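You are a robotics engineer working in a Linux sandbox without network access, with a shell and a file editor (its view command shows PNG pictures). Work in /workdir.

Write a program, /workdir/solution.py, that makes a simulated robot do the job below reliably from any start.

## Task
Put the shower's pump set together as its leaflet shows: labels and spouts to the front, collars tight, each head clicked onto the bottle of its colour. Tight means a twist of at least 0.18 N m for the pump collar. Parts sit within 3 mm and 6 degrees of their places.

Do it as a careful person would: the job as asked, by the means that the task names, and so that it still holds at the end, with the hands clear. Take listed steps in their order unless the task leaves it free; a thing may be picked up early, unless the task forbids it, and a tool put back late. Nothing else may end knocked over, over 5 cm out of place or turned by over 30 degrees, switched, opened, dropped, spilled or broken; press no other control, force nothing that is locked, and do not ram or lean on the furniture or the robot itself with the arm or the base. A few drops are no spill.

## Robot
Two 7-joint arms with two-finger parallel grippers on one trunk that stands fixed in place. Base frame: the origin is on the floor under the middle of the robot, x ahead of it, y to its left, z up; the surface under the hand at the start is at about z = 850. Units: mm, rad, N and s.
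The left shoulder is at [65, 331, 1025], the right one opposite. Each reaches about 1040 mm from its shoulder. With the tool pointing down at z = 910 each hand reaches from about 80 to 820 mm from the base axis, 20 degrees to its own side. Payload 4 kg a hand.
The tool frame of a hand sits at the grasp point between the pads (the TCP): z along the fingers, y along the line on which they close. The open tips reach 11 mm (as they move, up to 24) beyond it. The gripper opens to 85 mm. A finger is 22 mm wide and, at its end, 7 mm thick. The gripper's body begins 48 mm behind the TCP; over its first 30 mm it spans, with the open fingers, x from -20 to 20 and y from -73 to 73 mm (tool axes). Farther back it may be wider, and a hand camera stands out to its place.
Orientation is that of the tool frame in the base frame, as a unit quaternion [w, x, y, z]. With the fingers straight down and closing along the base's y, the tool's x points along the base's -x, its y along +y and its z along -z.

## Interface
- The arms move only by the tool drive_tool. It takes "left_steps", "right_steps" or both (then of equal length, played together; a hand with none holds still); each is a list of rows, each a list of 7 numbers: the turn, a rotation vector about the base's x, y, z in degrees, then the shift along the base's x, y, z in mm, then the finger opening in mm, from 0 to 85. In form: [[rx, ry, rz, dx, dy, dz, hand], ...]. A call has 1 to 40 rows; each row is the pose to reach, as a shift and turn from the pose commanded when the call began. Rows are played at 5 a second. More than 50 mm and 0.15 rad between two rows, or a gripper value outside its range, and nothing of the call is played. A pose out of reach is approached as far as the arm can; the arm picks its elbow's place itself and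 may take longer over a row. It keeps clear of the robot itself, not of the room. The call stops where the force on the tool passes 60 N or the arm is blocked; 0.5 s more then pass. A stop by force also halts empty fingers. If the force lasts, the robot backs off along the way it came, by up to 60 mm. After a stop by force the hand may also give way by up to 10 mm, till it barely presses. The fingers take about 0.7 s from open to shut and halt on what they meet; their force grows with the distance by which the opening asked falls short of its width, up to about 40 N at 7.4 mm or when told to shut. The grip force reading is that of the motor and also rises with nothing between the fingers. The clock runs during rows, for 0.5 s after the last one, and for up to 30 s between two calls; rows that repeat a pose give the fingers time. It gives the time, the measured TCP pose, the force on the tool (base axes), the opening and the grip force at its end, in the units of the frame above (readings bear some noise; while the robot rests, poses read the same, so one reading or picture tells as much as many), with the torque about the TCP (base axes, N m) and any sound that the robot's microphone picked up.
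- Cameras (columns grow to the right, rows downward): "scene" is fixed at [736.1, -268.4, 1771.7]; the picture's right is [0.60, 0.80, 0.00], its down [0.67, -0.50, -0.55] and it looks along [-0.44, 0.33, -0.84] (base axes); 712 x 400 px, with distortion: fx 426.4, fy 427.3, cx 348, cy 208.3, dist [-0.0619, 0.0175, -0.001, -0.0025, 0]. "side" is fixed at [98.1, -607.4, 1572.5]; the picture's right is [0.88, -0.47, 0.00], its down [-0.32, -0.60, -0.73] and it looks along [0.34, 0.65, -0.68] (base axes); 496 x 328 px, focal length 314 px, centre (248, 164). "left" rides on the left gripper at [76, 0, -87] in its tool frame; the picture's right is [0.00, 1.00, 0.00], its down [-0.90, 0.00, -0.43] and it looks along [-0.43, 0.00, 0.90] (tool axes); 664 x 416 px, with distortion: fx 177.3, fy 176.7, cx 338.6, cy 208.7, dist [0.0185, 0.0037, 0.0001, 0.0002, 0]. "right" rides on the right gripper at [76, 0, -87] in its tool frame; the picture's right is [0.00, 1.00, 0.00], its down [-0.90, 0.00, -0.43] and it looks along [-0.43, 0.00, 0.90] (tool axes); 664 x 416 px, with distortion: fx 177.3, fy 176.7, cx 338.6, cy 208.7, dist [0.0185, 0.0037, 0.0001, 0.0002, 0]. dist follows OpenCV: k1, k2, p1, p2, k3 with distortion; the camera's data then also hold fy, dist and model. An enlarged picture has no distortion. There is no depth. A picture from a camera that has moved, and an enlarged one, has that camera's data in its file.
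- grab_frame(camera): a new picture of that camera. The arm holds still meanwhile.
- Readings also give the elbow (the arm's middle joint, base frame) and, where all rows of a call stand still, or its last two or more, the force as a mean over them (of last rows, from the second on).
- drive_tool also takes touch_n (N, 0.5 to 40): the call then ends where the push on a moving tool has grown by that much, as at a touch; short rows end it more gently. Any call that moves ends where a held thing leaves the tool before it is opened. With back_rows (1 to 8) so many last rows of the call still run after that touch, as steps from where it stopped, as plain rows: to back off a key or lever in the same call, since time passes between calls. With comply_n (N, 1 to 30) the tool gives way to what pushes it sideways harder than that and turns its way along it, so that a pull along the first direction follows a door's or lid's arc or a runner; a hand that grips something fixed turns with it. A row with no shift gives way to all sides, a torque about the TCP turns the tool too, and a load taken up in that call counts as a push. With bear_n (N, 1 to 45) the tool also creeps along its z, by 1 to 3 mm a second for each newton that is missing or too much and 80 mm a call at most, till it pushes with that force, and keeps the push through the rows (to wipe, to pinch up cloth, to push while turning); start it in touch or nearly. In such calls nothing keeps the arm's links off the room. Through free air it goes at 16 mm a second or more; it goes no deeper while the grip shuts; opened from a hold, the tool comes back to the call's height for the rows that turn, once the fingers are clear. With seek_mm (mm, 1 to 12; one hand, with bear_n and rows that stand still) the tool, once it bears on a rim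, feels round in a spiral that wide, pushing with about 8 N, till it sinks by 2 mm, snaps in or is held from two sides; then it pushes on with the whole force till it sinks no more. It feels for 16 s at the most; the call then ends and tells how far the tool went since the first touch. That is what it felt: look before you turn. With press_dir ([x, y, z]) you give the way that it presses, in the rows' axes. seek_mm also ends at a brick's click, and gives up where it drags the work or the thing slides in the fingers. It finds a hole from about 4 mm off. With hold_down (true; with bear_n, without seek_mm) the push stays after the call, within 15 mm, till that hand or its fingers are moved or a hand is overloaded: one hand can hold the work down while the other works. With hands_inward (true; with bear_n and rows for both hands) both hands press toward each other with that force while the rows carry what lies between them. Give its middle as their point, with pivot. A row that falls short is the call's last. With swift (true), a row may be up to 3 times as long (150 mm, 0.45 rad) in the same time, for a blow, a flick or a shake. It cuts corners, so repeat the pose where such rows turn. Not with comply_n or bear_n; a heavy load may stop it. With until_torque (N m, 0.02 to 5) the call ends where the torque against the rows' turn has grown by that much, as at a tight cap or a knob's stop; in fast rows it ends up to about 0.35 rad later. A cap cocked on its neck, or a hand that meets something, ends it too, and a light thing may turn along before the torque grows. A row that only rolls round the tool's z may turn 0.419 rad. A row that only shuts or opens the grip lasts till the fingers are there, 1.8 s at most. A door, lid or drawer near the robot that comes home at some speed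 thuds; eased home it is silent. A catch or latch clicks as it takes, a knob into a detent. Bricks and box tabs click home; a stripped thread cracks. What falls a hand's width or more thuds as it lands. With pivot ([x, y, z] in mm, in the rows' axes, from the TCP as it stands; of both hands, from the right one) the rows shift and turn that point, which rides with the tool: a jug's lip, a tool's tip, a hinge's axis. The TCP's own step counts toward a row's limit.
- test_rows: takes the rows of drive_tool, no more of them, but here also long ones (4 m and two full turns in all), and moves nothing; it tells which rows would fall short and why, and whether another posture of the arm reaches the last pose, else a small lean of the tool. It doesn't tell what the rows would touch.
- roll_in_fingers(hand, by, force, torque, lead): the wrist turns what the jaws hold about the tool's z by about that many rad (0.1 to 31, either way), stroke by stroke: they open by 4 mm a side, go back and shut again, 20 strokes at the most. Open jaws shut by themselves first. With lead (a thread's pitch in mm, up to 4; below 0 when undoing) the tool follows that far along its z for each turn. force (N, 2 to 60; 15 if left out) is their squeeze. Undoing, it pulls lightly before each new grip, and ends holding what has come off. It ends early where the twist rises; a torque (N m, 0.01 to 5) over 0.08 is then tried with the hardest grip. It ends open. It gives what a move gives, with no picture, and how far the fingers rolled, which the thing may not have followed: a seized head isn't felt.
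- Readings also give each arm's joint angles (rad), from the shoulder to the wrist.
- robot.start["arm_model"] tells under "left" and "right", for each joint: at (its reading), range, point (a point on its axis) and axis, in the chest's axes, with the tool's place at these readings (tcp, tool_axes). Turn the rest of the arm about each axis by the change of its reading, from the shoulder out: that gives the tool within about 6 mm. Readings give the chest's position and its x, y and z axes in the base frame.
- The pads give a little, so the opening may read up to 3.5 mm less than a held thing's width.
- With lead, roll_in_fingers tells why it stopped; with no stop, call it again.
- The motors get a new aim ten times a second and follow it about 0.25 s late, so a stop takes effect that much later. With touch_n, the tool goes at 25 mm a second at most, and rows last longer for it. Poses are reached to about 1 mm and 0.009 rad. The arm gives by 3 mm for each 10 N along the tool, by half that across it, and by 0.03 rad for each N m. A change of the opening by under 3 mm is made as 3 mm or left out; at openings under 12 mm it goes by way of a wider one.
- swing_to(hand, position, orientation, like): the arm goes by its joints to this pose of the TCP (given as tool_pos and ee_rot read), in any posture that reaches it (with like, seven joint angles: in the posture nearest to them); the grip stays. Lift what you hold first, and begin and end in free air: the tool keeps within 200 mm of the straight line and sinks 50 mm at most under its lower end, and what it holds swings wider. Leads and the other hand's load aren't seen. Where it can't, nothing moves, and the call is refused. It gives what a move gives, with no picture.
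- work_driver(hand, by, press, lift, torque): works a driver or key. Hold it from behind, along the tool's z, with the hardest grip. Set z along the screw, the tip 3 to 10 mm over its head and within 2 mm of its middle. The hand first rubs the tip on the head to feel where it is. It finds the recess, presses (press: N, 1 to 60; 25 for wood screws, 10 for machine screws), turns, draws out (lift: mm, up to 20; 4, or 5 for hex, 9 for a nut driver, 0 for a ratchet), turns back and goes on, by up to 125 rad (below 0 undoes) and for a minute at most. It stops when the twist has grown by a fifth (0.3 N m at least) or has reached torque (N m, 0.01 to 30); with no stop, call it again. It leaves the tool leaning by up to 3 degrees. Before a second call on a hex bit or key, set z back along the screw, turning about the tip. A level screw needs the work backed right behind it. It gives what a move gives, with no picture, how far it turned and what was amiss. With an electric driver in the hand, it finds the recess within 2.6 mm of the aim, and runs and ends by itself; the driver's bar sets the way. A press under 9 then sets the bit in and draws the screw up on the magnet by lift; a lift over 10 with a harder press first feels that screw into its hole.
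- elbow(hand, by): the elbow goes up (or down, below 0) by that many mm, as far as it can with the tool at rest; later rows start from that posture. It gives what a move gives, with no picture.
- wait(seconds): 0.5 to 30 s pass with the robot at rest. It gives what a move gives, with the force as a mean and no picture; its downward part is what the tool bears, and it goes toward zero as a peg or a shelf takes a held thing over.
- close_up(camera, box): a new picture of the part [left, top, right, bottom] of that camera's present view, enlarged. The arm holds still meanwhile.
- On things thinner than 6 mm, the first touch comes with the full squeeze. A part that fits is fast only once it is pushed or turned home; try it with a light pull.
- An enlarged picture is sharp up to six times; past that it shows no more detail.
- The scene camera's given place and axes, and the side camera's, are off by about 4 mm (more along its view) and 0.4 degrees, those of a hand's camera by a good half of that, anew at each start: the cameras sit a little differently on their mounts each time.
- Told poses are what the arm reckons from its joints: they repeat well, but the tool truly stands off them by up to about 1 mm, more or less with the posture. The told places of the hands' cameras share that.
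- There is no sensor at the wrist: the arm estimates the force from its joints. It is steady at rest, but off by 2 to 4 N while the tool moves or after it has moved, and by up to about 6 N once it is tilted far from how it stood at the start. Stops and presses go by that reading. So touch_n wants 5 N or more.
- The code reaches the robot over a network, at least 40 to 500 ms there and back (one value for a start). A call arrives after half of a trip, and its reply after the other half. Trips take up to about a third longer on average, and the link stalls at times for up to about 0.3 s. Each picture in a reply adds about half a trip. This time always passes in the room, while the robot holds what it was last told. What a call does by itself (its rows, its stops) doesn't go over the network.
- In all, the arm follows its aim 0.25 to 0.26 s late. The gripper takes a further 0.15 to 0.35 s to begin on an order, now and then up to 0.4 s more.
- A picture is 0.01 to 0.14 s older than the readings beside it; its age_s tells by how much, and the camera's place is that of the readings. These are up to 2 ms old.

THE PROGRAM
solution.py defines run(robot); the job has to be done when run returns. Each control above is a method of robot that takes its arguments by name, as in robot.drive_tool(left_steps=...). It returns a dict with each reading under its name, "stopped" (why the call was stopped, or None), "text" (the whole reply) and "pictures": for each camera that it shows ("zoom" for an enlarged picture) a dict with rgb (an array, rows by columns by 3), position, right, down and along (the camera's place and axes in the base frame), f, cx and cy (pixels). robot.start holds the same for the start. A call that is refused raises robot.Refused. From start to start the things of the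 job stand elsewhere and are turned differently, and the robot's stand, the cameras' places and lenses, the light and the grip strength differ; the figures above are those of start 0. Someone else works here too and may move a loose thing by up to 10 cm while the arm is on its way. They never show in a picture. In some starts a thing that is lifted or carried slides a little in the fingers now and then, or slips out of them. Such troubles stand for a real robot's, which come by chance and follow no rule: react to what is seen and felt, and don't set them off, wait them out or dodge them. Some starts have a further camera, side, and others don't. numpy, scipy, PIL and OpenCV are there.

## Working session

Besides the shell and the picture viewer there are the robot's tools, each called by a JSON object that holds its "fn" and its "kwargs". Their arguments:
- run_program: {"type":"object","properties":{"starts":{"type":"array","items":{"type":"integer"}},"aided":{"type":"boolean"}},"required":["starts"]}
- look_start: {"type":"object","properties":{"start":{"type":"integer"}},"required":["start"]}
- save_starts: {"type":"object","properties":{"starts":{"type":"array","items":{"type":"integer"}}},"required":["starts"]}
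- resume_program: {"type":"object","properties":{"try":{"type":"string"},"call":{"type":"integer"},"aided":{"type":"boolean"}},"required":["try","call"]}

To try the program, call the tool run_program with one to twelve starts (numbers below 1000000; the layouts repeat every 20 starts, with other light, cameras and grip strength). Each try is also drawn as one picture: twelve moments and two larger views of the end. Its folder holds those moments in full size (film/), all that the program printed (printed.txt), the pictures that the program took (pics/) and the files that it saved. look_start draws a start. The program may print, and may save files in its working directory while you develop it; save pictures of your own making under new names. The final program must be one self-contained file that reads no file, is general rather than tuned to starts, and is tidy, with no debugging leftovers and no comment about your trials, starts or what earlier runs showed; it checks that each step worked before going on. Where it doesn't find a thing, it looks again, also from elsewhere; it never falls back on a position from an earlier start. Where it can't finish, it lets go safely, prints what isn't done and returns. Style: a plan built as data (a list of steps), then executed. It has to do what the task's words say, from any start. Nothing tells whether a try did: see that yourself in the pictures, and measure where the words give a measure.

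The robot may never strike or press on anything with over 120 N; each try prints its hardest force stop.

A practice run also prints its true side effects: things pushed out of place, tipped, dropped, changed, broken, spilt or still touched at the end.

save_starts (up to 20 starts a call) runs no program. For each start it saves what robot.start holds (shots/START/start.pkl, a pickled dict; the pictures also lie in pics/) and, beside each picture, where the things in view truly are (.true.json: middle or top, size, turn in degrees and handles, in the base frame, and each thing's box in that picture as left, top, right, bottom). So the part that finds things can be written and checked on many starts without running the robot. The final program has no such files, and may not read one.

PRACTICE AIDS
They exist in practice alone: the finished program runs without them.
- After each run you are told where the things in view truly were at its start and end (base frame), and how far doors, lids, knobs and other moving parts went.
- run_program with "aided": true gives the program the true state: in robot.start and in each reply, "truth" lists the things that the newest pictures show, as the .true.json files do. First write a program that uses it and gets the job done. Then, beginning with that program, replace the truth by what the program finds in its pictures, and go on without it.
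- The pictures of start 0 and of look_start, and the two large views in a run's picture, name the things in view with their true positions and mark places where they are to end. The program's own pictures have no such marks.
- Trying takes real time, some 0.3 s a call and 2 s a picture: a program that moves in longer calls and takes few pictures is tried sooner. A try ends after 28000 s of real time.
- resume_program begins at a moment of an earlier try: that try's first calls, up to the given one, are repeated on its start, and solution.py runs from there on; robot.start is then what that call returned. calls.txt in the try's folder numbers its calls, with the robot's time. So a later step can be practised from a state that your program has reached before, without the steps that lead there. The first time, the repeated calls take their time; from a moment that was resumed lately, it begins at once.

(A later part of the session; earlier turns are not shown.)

{"fn": "run_program", "kwargs": {"starts": [92,93,94,95,96,97,98,99,141,149,150,163]}}

```text
start 92: the program ran to its end; ended at 1365 s after 602 calls; force stops 0; side effects: none; picture: runs/043_start92/film.png
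truly, at the start (base frame, mm): shower caddy base middle [409.0, -40.0, 872.0], turned -95.0 degrees; pump barrel middle [399.0, 160.0, 910.0], turned -90.0 degrees; pump spring middle [295.0, -298.0, 866.0], turned 9.0 degrees; pump piston middle [393.0, -222.0, 872.0], turned 34.0 degrees; empty shampoo bottle middle [480.0, 252.0, 912.0], turned -90.0 degrees; pump barrel middle [399.0, 222.0, 910.0], turned -90.0 degrees; pump spring middle [519.0, -221.0, 861.0], turned 124.0 degrees; pump piston middle [470.0, -253.0, 877.0], turned -176.0 degrees; empty conditioner bottle middle [479.0, 338.0, 912.0], turned -90.0 degrees; pump barrel middle [399.0, 286.0, 910.0], turned -90.0 degrees; pump spring middle [313.0, -441.0, 866.0], turned -118.0 degrees; pump piston middle [421.0, -480.0, 877.0], turned -112.0 degrees; empty body wash bottle middle [480.0, 166.0, 912.0], turned -90.0 degrees; refill funnel middle [275.0, 54.0, 878.0], turned 151.0 degrees; bottle brush middle [320.0, 271.0, 908.0], turned -90.0 degrees; pump collar middle [414.0, -270.0, 865.0], turned -90.0 degrees
truly, at the end (base frame, mm): shower caddy base middle [409.0, -39.0, 872.0], turned -95.0 degrees; pump barrel middle [427.0, -117.0, 929.0], turned -87.0 degrees; pump spring middle [433.0, -42.0, 957.0], turned 15.0 degrees; pump piston middle [433.0, -41.0, 990.0], turned 36.0 degrees; empty shampoo bottle middle [440.0, 34.0, 925.0], turned -94.0 degrees; pump barrel middle [439.0, 34.0, 929.0], turned -96.0 degrees; pump spring middle [427.0, -117.0, 957.0], turned 131.0 degrees; pump piston middle [427.0, -117.0, 989.0], turned -169.0 degrees; empty conditioner bottle middle [433.0, -41.0, 925.0], turned -95.0 degrees; pump barrel middle [433.0, -41.0, 929.0], turned -94.0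 degrees; pump spring middle [438.0, 34.0, 957.0], turned -134.0 degrees; pump piston middle [439.0, 35.0, 990.0], turned -124.0 degrees; empty body wash bottle middle [426.0, -117.0, 925.0], turned -94.0 degrees; refill funnel middle [379.0, 3.0, 896.0], turned 138.0 degrees; bottle brush middle [371.0, -81.0, 921.0], turned -173.0 degrees; pump collar middle [440.0, 34.0, 981.0], turned 75.0 degrees
Could not yet insert the funnel: the fingers did not get hold of the funnel.

start 93: the program ran to its end; ended at 1274 s after 594 calls; force stops 0; side effects: none; picture: runs/043_start93/film.png
truly, at the start (base frame, mm): shower caddy base middle [393.0, -119.0, 872.0], turned 78.0 degrees; pump barrel middle [351.0, 99.0, 910.0], turned -90.0 degrees; pump spring middle [309.0, -514.0, 866.0], turned 84.0 degrees; pump piston middle [443.0, -289.0, 877.0], turned -81.0 degrees; empty shampoo bottle middle [432.0, 190.0, 912.0], turned -90.0 degrees; pump barrel middle [350.0, 161.0, 910.0], turned -90.0 degrees; pump spring middle [482.0, -398.0, 861.0], turned 12.0 degrees; pump piston middle [449.0, -501.0, 877.0], turned 155.0 degrees; empty conditioner bottle middle [432.0, 276.0, 912.0], turned -90.0 degrees; pump barrel middle [351.0, 225.0, 910.0], turned -90.0 degrees; pump spring middle [388.0, -517.0, 866.0], turned -6.0 degrees; pump piston middle [279.0, -529.0, 877.0], turned 179.0 degrees; empty body wash bottle middle [432.0, 104.0, 912.0], turned -90.0 degrees; refill funnel middle [248.0, -47.0, 878.0], turned 88.0 degrees; bottle brush middle [272.0, 210.0, 908.0], turned -90.0 degrees; pump collar middle [363.0, -335.0, 865.0], turned -105.0 degrees
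truly, at the end (base frame, mm): shower caddy base middle [393.0, -119.0, 872.0], turned 78.0 degrees; pump barrel middle [385.0, -40.0, 929.0], turned -89.0 degrees; pump spring middle [354.0, -188.0, 957.0], turned 65.0 degrees; pump piston middle [354.0, -188.0, 989.0], turned -78.0 degrees; empty shampoo bottle middle [354.0, -188.0, 925.0], turned 79.0 degrees; pump barrel middle [370.0, -114.0, 929.0], turned -66.0 degrees; pump spring middle [370.0, -113.0, 957.0], turned 17.0 degrees; empty conditioner bottle middle [370.0, -114.0, 925.0], turned 79.0 degrees; pump barrel middle [354.0, -188.0, 929.0], turned -95.0 degrees; pump spring middle [385.0, -40.0, 957.0], turned -9.0 degrees; pump piston middle [370.0, -114.0, 989.0], turned -170.0 degrees; empty body wash bottle middle [385.0, -40.0, 925.0], turned 79.0 degrees; refill funnel middle [418.0, -166.0, 896.0], turned 57.0 degrees; bottle brush middle [435.0, -82.0, 921.0], turned -170.0 degrees; pump collar middle [354.0, -188.0, 981.0], turned 30.0 degrees; orange pump head middle [368.0, -191.0, 1012.0], turned 78.0 degrees

start 94: the program ran to its end; ended at 1201 s after 571 calls; force stops 0; side effects: none; picture: runs/043_start94/film.png
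truly, at the start (base frame, mm): shower caddy base middle [438.0, -10.0, 872.0], turned -78.0 degrees; pump barrel middle [451.0, 199.0, 910.0], turned -90.0 degrees; pump spring middle [484.0, -431.0, 866.0], turned 147.0 degrees; pump piston middle [371.0, -365.0, 877.0], turned -157.0 degrees; empty shampoo bottle middle [532.0, 290.0, 912.0], turned -90.0 degrees; pump barrel middle [450.0, 262.0, 910.0], turned -90.0 degrees; pump spring middle [529.0, -172.0, 861.0], turned -113.0 degrees; pump piston middle [584.0, -191.0, 872.0], turned 126.0 degrees; empty conditioner bottle middle [532.0, 376.0, 912.0], turned -90.0 degrees; pump barrel middle [451.0, 325.0, 910.0], turned -90.0 degrees; pump spring middle [406.0, -408.0, 866.0], turned 14.0 degrees; pump piston middle [495.0, -398.0, 877.0], turned 136.0 degrees; empty body wash bottle middle [532.0, 204.0, 912.0], turned -90.0 degrees; refill funnel middle [317.0, 234.0, 878.0], turned 170.0 degrees; bottle brush middle [372.0, 310.0, 908.0], turned -90.0 degrees; pump collar middle [464.0, -220.0, 865.0], turned -90.0 degrees
truly, at the end (base frame, mm): shower caddy base middle [438.0, -10.0, 872.0], turned -78.0 degrees; pump barrel middle [462.0, -4.0, 929.0], turned -87.0 degrees; pump spring middle [445.0, 69.0, 957.0], turned 175.0 degrees; pump piston middle [446.0, 70.0, 990.0], turned -139.0 degrees; empty shampoo bottle middle [446.0, 70.0, 925.0], turned -78.0 degrees; pump barrel middle [446.0, 69.0, 929.0], turned -76.0 degrees; pump spring middle [477.0, -79.0, 957.0], turned -171.0 degrees; pump piston middle [477.0, -79.0, 989.0], turned 128.0 degrees; empty conditioner bottle middle [462.0, -4.0, 925.0], turned -77.0 degrees; pump barrel middle [477.0, -79.0, 929.0], turned -95.0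 degrees; pump spring middle [463.0, -4.0, 957.0], turned 15.0 degrees; pump piston middle [462.0, -4.0, 989.0], turned 134.0 degrees; empty body wash bottle middle [477.0, -79.0, 925.0], turned -76.0 degrees; refill funnel middle [396.0, 22.0, 896.0], turned 167.0 degrees; bottle brush middle [414.0, -61.0, 921.0], turned -154.0 degrees; pump collar middle [446.0, 70.0, 981.0], turned 73.0 degrees

start 95: the program ran to its end; ended at 1486 s after 666 calls; force stops 0; side effects: none; picture: runs/043_start95/film.png
truly, at the start (base frame, mm): shower caddy base middle [379.0, 65.0, 872.0], turned 71.0 degrees; pump barrel middle [401.0, 249.0, 910.0], turned -90.0 degrees; pump spring middle [375.0, -379.0, 866.0], turned -31.0 degrees; pump piston middle [266.0, -227.0, 872.0], turned -141.0 degrees; empty shampoo bottle middle [482.0, 340.0, 912.0], turned -90.0 degrees; pump barrel middle [400.0, 311.0, 910.0], turned -90.0 degrees; pump spring middle [533.0, -155.0, 861.0], turned 156.0 degrees; pump piston middle [328.0, -253.0, 877.0], turned 175.0 degrees; empty conditioner bottle middle [482.0, 426.0, 912.0], turned -90.0 degrees; pump barrel middle [401.0, 374.0, 910.0], turned -90.0 degrees; pump spring middle [340.0, -319.0, 866.0], turned -59.0 degrees; pump piston middle [421.0, -207.0, 877.0], turned -168.0 degrees; empty body wash bottle middle [471.0, 261.0, 912.0], turned 80.0 degrees; refill funnel middle [269.0, 352.0, 878.0], turned -120.0 degrees; bottle brush middle [322.0, 360.0, 908.0], turned -90.0 degrees; pump collar middle [414.0, -170.0, 865.0], turned -90.0 degrees
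truly, at the end (base frame, mm): shower caddy base middle [379.0, 65.0, 872.0], turned 71.0 degrees; pump barrel middle [382.0, 145.0, 929.0], turned -80.0 degrees; pump spring middle [381.0, 144.0, 957.0], turned -22.0 degrees; pump piston middle [382.0, 145.0, 989.0], turned -138.0 degrees; empty shampoo bottle middle [331.0, 2.0, 925.0], turned 72.0 degrees; pump barrel middle [331.0, 2.0, 929.0], turned -88.0 degrees; pump spring middle [331.0, 2.0, 957.0], turned 165.0 degrees; pump piston middle [356.0, 73.0, 989.0], turned -86.0 degrees; empty conditioner bottle middle [357.0, 73.0, 925.0], turned 72.0 degrees; pump barrel middle [356.0, 73.0, 929.0], turned -94.0 degrees; pump spring middle [357.0, 72.0, 957.0], turned -56.0 degrees; pump piston middle [331.0, 2.0, 989.0], turned -171.0 degrees; empty body wash bottle middle [382.0, 145.0, 925.0], turned 72.0 degrees; refill funnel middle [398.0, 15.0, 896.0], turned -142.0 degrees; bottle brush middle [426.0, 96.0, 921.0], turned -10.0 degrees; pump collar middle [331.0, 2.0, 981.0], turned 54.0 degrees
Could not yet insert the piston of the green bottle: the right arm was stopped: stopped in row 5 (right hand): the held thing left the tool; the commanded pose is now the measured one.
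Could not yet insert the piston of the green bottle: the piston cannot be passed to the other hand.

start 96: the program did not end by itself; ended at 1412 s after 654 calls; force stops 0; side effects: none; picture: runs/043_start96/film.png
truly, at the start (base frame, mm): shower caddy base middle [342.0, -67.0, 872.0], turned -177.0 degrees; pump barrel middle [344.0, 201.0, 910.0], turned -92.0 degrees; pump spring middle [324.0, -172.0, 861.0], turned -120.0 degrees; pump piston middle [235.0, -375.0, 877.0], turned 154.0 degrees; empty shampoo bottle middle [440.0, 308.0, 912.0], turned -6.0 degrees; pump barrel middle [346.0, 263.0, 910.0], turned -92.0 degrees; pump spring middle [315.0, -424.0, 866.0], turned 131.0 degrees; pump piston middle [280.0, -217.0, 877.0], turned -23.0 degrees; empty conditioner bottle middle [432.0, 375.0, 912.0], turned -92.0 degrees; pump barrel middle [349.0, 326.0, 910.0], turned -92.0 degrees; pump spring middle [484.0, -378.0, 861.0], turned -54.0 degrees; pump piston middle [272.0, -340.0, 877.0], turned 35.0 degrees; empty body wash bottle middle [425.0, 203.0, 912.0], turned -92.0 degrees; refill funnel middle [225.0, 178.0, 883.0], turned 82.0 degrees; bottle brush middle [269.0, 315.0, 908.0], turned -92.0 degrees; pump collar middle [364.0, -220.0, 865.0], turned -90.0 degrees
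truly, at the end (base frame, mm): shower caddy base middle [342.0, -67.0, 872.0], turned -177.0 degrees; pump barrel middle [268.0, -95.0, 929.0], turned -100.0 degrees; pump spring middle [268.0, -95.0, 957.0], turned -60.0 degrees; pump piston middle [268.0, -95.0, 989.0], turned -100.0 degrees; empty shampoo bottle middle [419.0, -86.0, 925.0], turned -176.0 degrees; pump barrel middle [419.0, -85.0, 929.0], turned 43.0 degrees; pump spring middle [419.0, -85.0, 957.0], turned 144.0 degrees; pump piston middle [420.0, -85.0, 990.0], turned -20.0 degrees; empty conditioner bottle middle [344.0, -90.0, 925.0], turned -176.0 degrees; pump barrel middle [344.0, -90.0, 929.0], turned -93.0 degrees; pump spring middle [344.0, -90.0, 957.0], turned -43.0 degrees; pump piston middle [344.0, -90.0, 989.0], turned 29.0 degrees; empty body wash bottle middle [268.0, -94.0, 925.0], turned -177.0 degrees; refill funnel middle [391.0, -45.0, 892.0], turned -59.0 degrees; bottle brush middle [295.0, -36.0, 921.0], turned -69.0 degrees; pump collar middle [268.0, -94.0, 981.0], turned 70.0 degrees
Could not yet insert the barrel of the orange bottle: the left arm was stopped: stopped in row 7 (left hand): the held thing left the tool; the commanded pose is now the measured one.
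Could not yet insert the funnel: the funnel does not show in the hand.
Could not yet insert the funnel: the left arm was stopped: stopped in row 15 (left hand): the held thing left the tool; the commanded pose is now the measured one.

start 97: the program ran to its end; ended at 1593 s after 677 calls; force stops 0; side effects: none; picture: runs/043_start97/film.png
truly, at the start (base frame, mm): shower caddy base middle [532.0, 123.0, 872.0], turned 92.0 degrees; pump barrel middle [451.0, 299.0, 910.0], turned -90.0 degrees; pump spring middle [368.0, -252.0, 866.0], turned 83.0 degrees; pump piston middle [443.0, -314.0, 877.0], turned -47.0 degrees; empty shampoo bottle middle [532.0, 390.0, 912.0], turned -90.0 degrees; pump barrel middle [450.0, 361.0, 910.0], turned -90.0 degrees; pump spring middle [373.0, -90.0, 866.0], turned 24.0 degrees; pump piston middle [334.0, -288.0, 877.0], turned -123.0 degrees; empty conditioner bottle middle [532.0, 476.0, 912.0], turned -90.0 degrees; pump barrel middle [451.0, 424.0, 910.0], turned -90.0 degrees; pump spring middle [492.0, -298.0, 866.0], turned 178.0 degrees; pump piston middle [581.0, -340.0, 872.0], turned -118.0 degrees; empty body wash bottle middle [540.0, 318.0, 912.0], turned -173.0 degrees; refill funnel middle [366.0, 173.0, 878.0], turned 98.0 degrees; bottle brush middle [372.0, 410.0, 908.0], turned -90.0 degrees; pump collar middle [477.0, -114.0, 865.0], turned 81.0 degrees
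truly, at the end (base frame, mm): shower caddy base middle [532.0, 123.0, 872.0], turned 92.0 degrees; pump barrel middle [506.0, 198.0, 929.0], turned -94.0 degrees; pump spring middle [509.0, 122.0, 957.0], turned 154.0 degrees; pump piston middle [512.0, 46.0, 989.0], turned -51.0 degrees; empty shampoo bottle middle [511.0, 46.0, 925.0], turned 92.0 degrees; pump barrel middle [512.0, 46.0, 929.0], turned -90.0 degrees; pump spring middle [506.0, 198.0, 957.0], turned 120.0 degrees; pump piston middle [509.0, 122.0, 989.0], turned -111.0 degrees; empty conditioner bottle middle [509.0, 122.0, 925.0], turned 92.0 degrees; pump barrel middle [509.0, 122.0, 929.0], turned -86.0 degrees; pump spring middle [512.0, 46.0, 957.0], turned 153.0 degrees; pump piston middle [506.0, 198.0, 989.0], turned -99.0 degrees; empty body wash bottle middle [506.0, 198.0, 925.0], turned 92.0 degrees; refill funnel middle [568.0, 84.0, 896.0], turned 113.0 degrees; bottle brush middle [564.0, 169.0, 921.0], turned 10.0 degrees; pump collar middle [506.0, 198.0, 981.0], turned -123.0 degrees
Could not yet insert the spring of the blue bottle: the spring is no longer where it was.

start 98: the program ran to its end; ended at 1313 s after 576 calls; force stops 0; side effects: none; picture: runs/043_start98/film.png
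truly, at the start (base frame, mm): shower caddy base middle [499.0, -64.0, 872.0], turned -91.0 degrees; pump barrel middle [451.0, 149.0, 910.0], turned -90.0 degrees; pump spring middle [404.0, -470.0, 866.0], turned -46.0 degrees; pump piston middle [579.0, -225.0, 872.0], turned 152.0 degrees; empty shampoo bottle middle [532.0, 240.0, 912.0], turned -90.0 degrees; pump barrel middle [450.0, 212.0, 910.0], turned -90.0 degrees; pump spring middle [346.0, -328.0, 866.0], turned 85.0 degrees; pump piston middle [410.0, -499.0, 877.0], turned -64.0 degrees; empty conditioner bottle middle [518.0, 338.0, 912.0], turned 6.0 degrees; pump barrel middle [451.0, 275.0, 910.0], turned -90.0 degrees; pump spring middle [512.0, -220.0, 861.0], turned -155.0 degrees; pump piston middle [433.0, -333.0, 877.0], turned -99.0 degrees; empty body wash bottle middle [532.0, 154.0, 912.0], turned -90.0 degrees; refill funnel middle [348.0, 35.0, 878.0], turned 94.0 degrees; bottle brush middle [372.0, 260.0, 908.0], turned -90.0 degrees; pump collar middle [473.0, -293.0, 865.0], turned -90.0 degrees
truly, at the end (base frame, mm): shower caddy base middle [499.0, -64.0, 872.0], turned -91.0 degrees; pump barrel middle [522.0, -141.0, 929.0], turned -89.0 degrees; pump spring middle [525.0, 12.0, 957.0], turned 10.0 degrees; pump piston middle [522.0, -141.0, 989.0], turned 147.0 degrees; empty shampoo bottle middle [525.0, 12.0, 925.0], turned -90.0 degrees; pump barrel middle [524.0, 12.0, 929.0], turned -91.0 degrees; pump spring middle [523.0, -65.0, 957.0], turned 82.0 degrees; pump piston middle [524.0, 12.0, 990.0], turned -64.0 degrees; empty conditioner bottle middle [523.0, -64.0, 925.0], turned -90.0 degrees; pump barrel middle [523.0, -64.0, 929.0], turned -94.0 degrees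; pump spring middle [522.0, -141.0, 957.0], turned -95.0 degrees; pump piston middle [523.0, -65.0, 990.0], turned -96.0 degrees; empty body wash bottle middle [522.0, -140.0, 925.0], turned -90.0 degrees; refill funnel middle [465.0, -24.0, 896.0], turned 90.0 degrees; bottle brush middle [464.0, -109.0, 921.0], turned -174.0 degrees; pump collar middle [525.0, 12.0, 981.0], turned 76.0 degrees

start 99: the program ran to its end; ended at 1318 s after 657 calls; force stops 0; side effects: none; picture: runs/043_start99/film.png
truly, at the start (base frame, mm): shower caddy base middle [327.0, 61.0, 872.0], turned 9.0 degrees; pump barrel middle [351.0, 199.0, 910.0], turned -90.0 degrees; pump spring middle [275.0, -297.0, 866.0], turned 46.0 degrees; pump piston middle [380.0, -387.0, 877.0], turned 27.0 degrees; empty shampoo bottle middle [414.0, 278.0, 912.0], turned 109.0 degrees; pump barrel middle [350.0, 261.0, 910.0], turned -90.0 degrees; pump spring middle [234.0, -172.0, 861.0], turned -178.0 degrees; pump piston middle [216.0, -291.0, 872.0], turned 161.0 degrees; empty conditioner bottle middle [432.0, 376.0, 912.0], turned -90.0 degrees; pump barrel middle [351.0, 324.0, 910.0], turned -90.0 degrees; pump spring middle [465.0, -215.0, 866.0], turned -159.0 degrees; pump piston middle [319.0, -297.0, 877.0], turned 147.0 degrees; empty body wash bottle middle [432.0, 204.0, 912.0], turned -90.0 degrees; refill funnel middle [285.0, 195.0, 883.0], turned 8.0 degrees; bottle brush middle [272.0, 310.0, 908.0], turned -90.0 degrees; pump collar middle [364.0, -220.0, 865.0], turned -90.0 degrees
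truly, at the end (base frame, mm): shower caddy base middle [327.0, 61.0, 872.0], turned 9.0 degrees; pump barrel middle [324.0, 85.0, 929.0], turned -94.0 degrees; pump spring middle [248.0, 73.0, 957.0], turned 51.0 degrees; pump piston middle [324.0, 85.0, 989.0], turned 27.0 degrees; empty shampoo bottle middle [248.0, 74.0, 925.0], turned 9.0 degrees; pump barrel middle [249.0, 74.0, 929.0], turned -95.0 degrees; pump spring middle [400.0, 97.0, 957.0], turned -169.0 degrees; pump piston middle [399.0, 96.0, 990.0], turned 140.0 degrees; empty conditioner bottle middle [323.0, 85.0, 925.0], turned 9.0 degrees; pump barrel middle [399.0, 97.0, 929.0], turned -92.0 degrees; pump spring middle [324.0, 85.0, 957.0], turned -167.0 degrees; pump piston middle [248.0, 74.0, 990.0], turned 144.0 degrees; empty body wash bottle middle [399.0, 96.0, 925.0], turned 9.0 degrees; refill funnel middle [292.0, 22.0, 896.0], turned -74.0 degrees; bottle brush middle [377.0, 34.0, 921.0], turned -72.0 degrees; pump collar middle [248.0, 74.0, 981.0], turned 73.0 degrees
Could not yet insert the piston of the green bottle: the right arm was stopped: stopped in row 5 (right hand): the held thing left the tool; the commanded pose is now the measured one.
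Could not yet insert the collar of the green bottle: the right arm was stopped: stopped in row 4 (right hand): the held thing left the tool; the commanded pose is now the measured one.

start 141: the program ran to its end; ended at 1301 s after 594 calls; force stops 0; side effects: none; picture: runs/043_start141/film.png
truly, at the start (base frame, mm): shower caddy base middle [370.0, 72.0, 872.0], turned -90.0 degrees; pump barrel middle [351.0, 249.0, 910.0], turned -90.0 degrees; pump spring middle [235.0, -147.0, 866.0], turned 173.0 degrees; pump piston middle [217.0, -202.0, 872.0], turned -136.0 degrees; empty shampoo bottle middle [432.0, 340.0, 912.0], turned -90.0 degrees; pump barrel middle [350.0, 311.0, 910.0], turned -90.0 degrees; pump spring middle [320.0, -243.0, 866.0], turned 66.0 degrees; pump piston middle [270.0, -328.0, 877.0], turned 138.0 degrees; empty conditioner bottle middle [432.0, 426.0, 912.0], turned -90.0 degrees; pump barrel middle [351.0, 375.0, 910.0], turned -90.0 degrees; pump spring middle [430.0, -399.0, 861.0], turned -158.0 degrees; pump piston middle [318.0, -347.0, 877.0], turned 26.0 degrees; empty body wash bottle middle [415.0, 255.0, 912.0], turned -164.0 degrees; refill funnel middle [237.0, 147.0, 878.0], turned -36.0 degrees; bottle brush middle [272.0, 360.0, 908.0], turned -90.0 degrees; pump collar middle [364.0, -170.0, 865.0], turned -90.0 degrees
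truly, at the end (base frame, mm): shower caddy base middle [370.0, 72.0, 872.0], turned -90.0 degrees; pump barrel middle [394.0, 149.0, 929.0], turned -89.0 degrees; pump spring middle [394.0, 74.0, 957.0], turned 166.0 degrees; pump piston middle [394.0, -3.0, 990.0], turned -113.0 degrees; empty shampoo bottle middle [394.0, 149.0, 925.0], turned -89.0 degrees; pump barrel middle [394.0, 73.0, 929.0], turned -70.0 degrees; pump spring middle [393.0, 150.0, 957.0], turned 124.0 degrees; pump piston middle [394.0, 149.0, 990.0], turned 139.0 degrees; empty conditioner bottle middle [394.0, 73.0, 925.0], turned -89.0 degrees; pump barrel middle [394.0, -4.0, 929.0], turned -104.0 degrees; pump piston middle [394.0, 73.0, 989.0], turned 26.0 degrees; empty body wash bottle middle [394.0, -3.0, 925.0], turned -89.0 degrees; refill funnel middle [336.0, 113.0, 896.0], turned -35.0 degrees; bottle brush middle [336.0, 28.0, 921.0], turned -172.0 degrees; pump collar middle [394.0, 73.0, 981.0], turned 144.0 degrees; orange pump head middle [380.0, 149.0, 1012.0], turned -90.0 degrees

start 149: the program ran to its end; ended at 1382 s after 602 calls; force stops 0; side effects: none; picture: runs/043_start149/film.png
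truly, at the start (base frame, mm): shower caddy base middle [381.0, -3.0, 872.0], turned 78.0 degrees; pump barrel middle [351.0, 199.0, 910.0], turned -90.0 degrees; pump spring middle [243.0, -181.0, 861.0], turned 167.0 degrees; pump piston middle [323.0, -389.0, 877.0], turned 67.0 degrees; empty shampoo bottle middle [439.0, 303.0, 912.0], turned 99.0 degrees; pump barrel middle [350.0, 261.0, 910.0], turned -90.0 degrees; pump spring middle [287.0, -345.0, 866.0], turned -35.0 degrees; pump piston middle [216.0, -350.0, 872.0], turned -1.0 degrees; empty conditioner bottle middle [432.0, 376.0, 912.0], turned -90.0 degrees; pump barrel middle [351.0, 325.0, 910.0], turned -90.0 degrees; pump spring middle [461.0, -427.0, 866.0], turned 161.0 degrees; pump piston middle [296.0, -401.0, 877.0], turned -171.0 degrees; empty body wash bottle middle [432.0, 204.0, 912.0], turned -90.0 degrees; refill funnel middle [205.0, 194.0, 878.0], turned -83.0 degrees; bottle brush middle [272.0, 310.0, 908.0], turned -90.0 degrees; pump collar middle [369.0, -243.0, 865.0], turned -88.0 degrees
truly, at the end (base frame, mm): shower caddy base middle [381.0, -3.0, 872.0], turned 78.0 degrees; pump barrel middle [358.0, 2.0, 929.0], turned -84.0 degrees; pump spring middle [341.0, -72.0, 957.0], turned 96.0 degrees; pump piston middle [358.0, 2.0, 989.0], turned 65.0 degrees; empty shampoo bottle middle [342.0, -72.0, 925.0], turned 79.0 degrees; pump barrel middle [341.0, -72.0, 929.0], turned -88.0 degrees; pump spring middle [374.0, 77.0, 957.0], turned -47.0 degrees; pump piston middle [373.0, 77.0, 990.0], turned -14.0 degrees; empty conditioner bottle middle [358.0, 2.0, 925.0], turned 79.0 degrees; pump barrel middle [374.0, 77.0, 929.0], turned -94.0 degrees; pump spring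 middle [358.0, 3.0, 957.0], turned 175.0 degrees; pump piston middle [342.0, -72.0, 990.0], turned -169.0 degrees; empty body wash bottle middle [374.0, 76.0, 925.0], turned 79.0 degrees; refill funnel middle [405.0, -49.0, 896.0], turned -106.0 degrees; bottle brush middle [423.0, 34.0, 921.0], turned -173.0 degrees; pump collar middle [342.0, -72.0, 981.0], turned 51.0 degrees

start 150: the program ran to its end; ended at 1360 s after 624 calls; force stops 0; side effects: none; picture: runs/043_start150/film.png
truly, at the start (base frame, mm): shower caddy base middle [416.0, -26.0, 872.0], turned 168.0 degrees; pump barrel middle [401.0, 149.0, 910.0], turned -90.0 degrees; pump spring middle [335.0, -295.0, 866.0], turned -72.0 degrees; pump piston middle [333.0, -473.0, 877.0], turned 50.0 degrees; empty shampoo bottle middle [471.0, 225.0, 912.0], turned -109.0 degrees; pump barrel middle [400.0, 212.0, 910.0], turned -90.0 degrees; pump spring middle [288.0, -385.0, 866.0], turned -56.0 degrees; pump piston middle [292.0, -319.0, 877.0], turned 45.0 degrees; empty conditioner bottle middle [482.0, 326.0, 912.0], turned -90.0 degrees; pump barrel middle [401.0, 275.0, 910.0], turned -90.0 degrees; pump spring middle [533.0, -316.0, 861.0], turned -61.0 degrees; pump piston middle [368.0, -436.0, 877.0], turned -141.0 degrees; empty body wash bottle middle [482.0, 154.0, 912.0], turned -90.0 degrees; refill funnel middle [255.0, 184.0, 878.0], turned -23.0 degrees; bottle brush middle [322.0, 260.0, 908.0], turned -90.0 degrees; pump collar middle [414.0, -270.0, 865.0], turned -90.0 degrees
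truly, at the end (base frame, mm): shower caddy base middle [416.0, -26.0, 872.0], turned 168.0 degrees; pump barrel middle [486.0, -65.0, 929.0], turned -93.0 degrees; pump spring middle [412.0, -49.0, 957.0], turned -81.0 degrees; pump piston middle [411.0, -49.0, 989.0], turned 57.0 degrees; empty shampoo bottle middle [486.0, -65.0, 925.0], turned 169.0 degrees; pump barrel middle [411.0, -49.0, 929.0], turned -76.0 degrees; pump spring middle [337.0, -34.0, 957.0], turned -60.0 degrees; pump piston middle [337.0, -34.0, 989.0], turned 59.0 degrees; empty conditioner bottle middle [411.0, -50.0, 925.0], turned 170.0 degrees; pump barrel middle [337.0, -34.0, 929.0], turned -83.0 degrees; pump spring middle [485.0, -65.0, 957.0], turned -60.0 degrees; pump piston middle [486.0, -64.0, 990.0], turned -138.0 degrees; empty body wash bottle middle [337.0, -34.0, 925.0], turned 169.0 degrees; refill funnel middle [462.0, -1.0, 896.0], turned -142.0 degrees; bottle brush middle [378.0, 16.0, 921.0], turned -90.0 degrees; pump collar middle [486.0, -65.0, 981.0], turned 71.0 degrees
Could not yet straighten the orange head of the orange bottle: the spout of the orange head does not point to the front.

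start 163: the program ran to its end; ended at 1311 s after 620 calls; force stops 0; side effects: none; picture: runs/043_start163/film.png
truly, at the start (base frame, mm): shower caddy base middle [447.0, 134.0, 872.0], turned -18.0 degrees; pump barrel middle [450.0, 299.0, 910.0], turned -90.0 degrees; pump spring middle [319.0, -79.0, 861.0], turned 146.0 degrees; pump piston middle [374.0, -208.0, 877.0], turned -23.0 degrees; empty shampoo bottle middle [532.0, 390.0, 912.0], turned -90.0 degrees; pump barrel middle [450.0, 361.0, 910.0], turned -90.0 degrees; pump spring middle [585.0, -182.0, 861.0], turned 23.0 degrees; pump piston middle [401.0, -70.0, 872.0], turned -150.0 degrees; empty conditioner bottle middle [532.0, 476.0, 912.0], turned -90.0 degrees; pump barrel middle [451.0, 425.0, 910.0], turned -90.0 degrees; pump spring middle [389.0, -291.0, 866.0], turned 51.0 degrees; pump piston middle [469.0, -311.0, 877.0], turned 33.0 degrees; empty body wash bottle middle [532.0, 304.0, 912.0], turned -90.0 degrees; refill funnel middle [320.0, 370.0, 878.0], turned -114.0 degrees; bottle brush middle [372.0, 410.0, 908.0], turned -90.0 degrees; pump collar middle [464.0, -120.0, 865.0], turned -90.0 degrees
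truly, at the end (base frame, mm): shower caddy base middle [447.0, 134.0, 872.0], turned -18.0 degrees; pump barrel middle [527.0, 132.0, 929.0], turned -83.0 degrees; pump spring middle [526.0, 132.0, 957.0], turned 121.0 degrees; pump piston middle [527.0, 132.0, 990.0], turned -20.0 degrees; empty shampoo bottle middle [382.0, 180.0, 925.0], turned -17.0 degrees; pump barrel middle [382.0, 180.0, 929.0], turned -85.0 degrees; pump spring middle [455.0, 157.0, 957.0], turned -7.0 degrees; pump piston middle [454.0, 157.0, 989.0], turned -146.0 degrees; empty conditioner bottle middle [455.0, 157.0, 925.0], turned -17.0 degrees; pump barrel middle [454.0, 156.0, 929.0], turned -93.0 degrees; pump spring middle [381.0, 179.0, 957.0], turned 23.0 degrees; pump piston middle [382.0, 180.0, 990.0], turned 32.0 degrees; empty body wash bottle middle [527.0, 133.0, 925.0], turned -18.0 degrees; refill funnel middle [399.0, 114.0, 896.0], turned -37.0 degrees; bottle brush middle [479.0, 88.0, 921.0], turned -91.0 degrees; pump collar middle [455.0, 157.0, 981.0], turned 33.0 degrees
```

```bash
cd /workdir; wc -l src/*.py solution.py
```

```text
   255 src/10_geometry.py
   124 src/20_shapes.py
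   328 src/30_vision.py
   298 src/35_things.py
   212 src/40_arm.py
   186 src/50_survey.py
   392 src/55_hands.py
   308 src/60_fitter.py
    92 src/70_plan.py
  2168 solution.py
  4363 total
```

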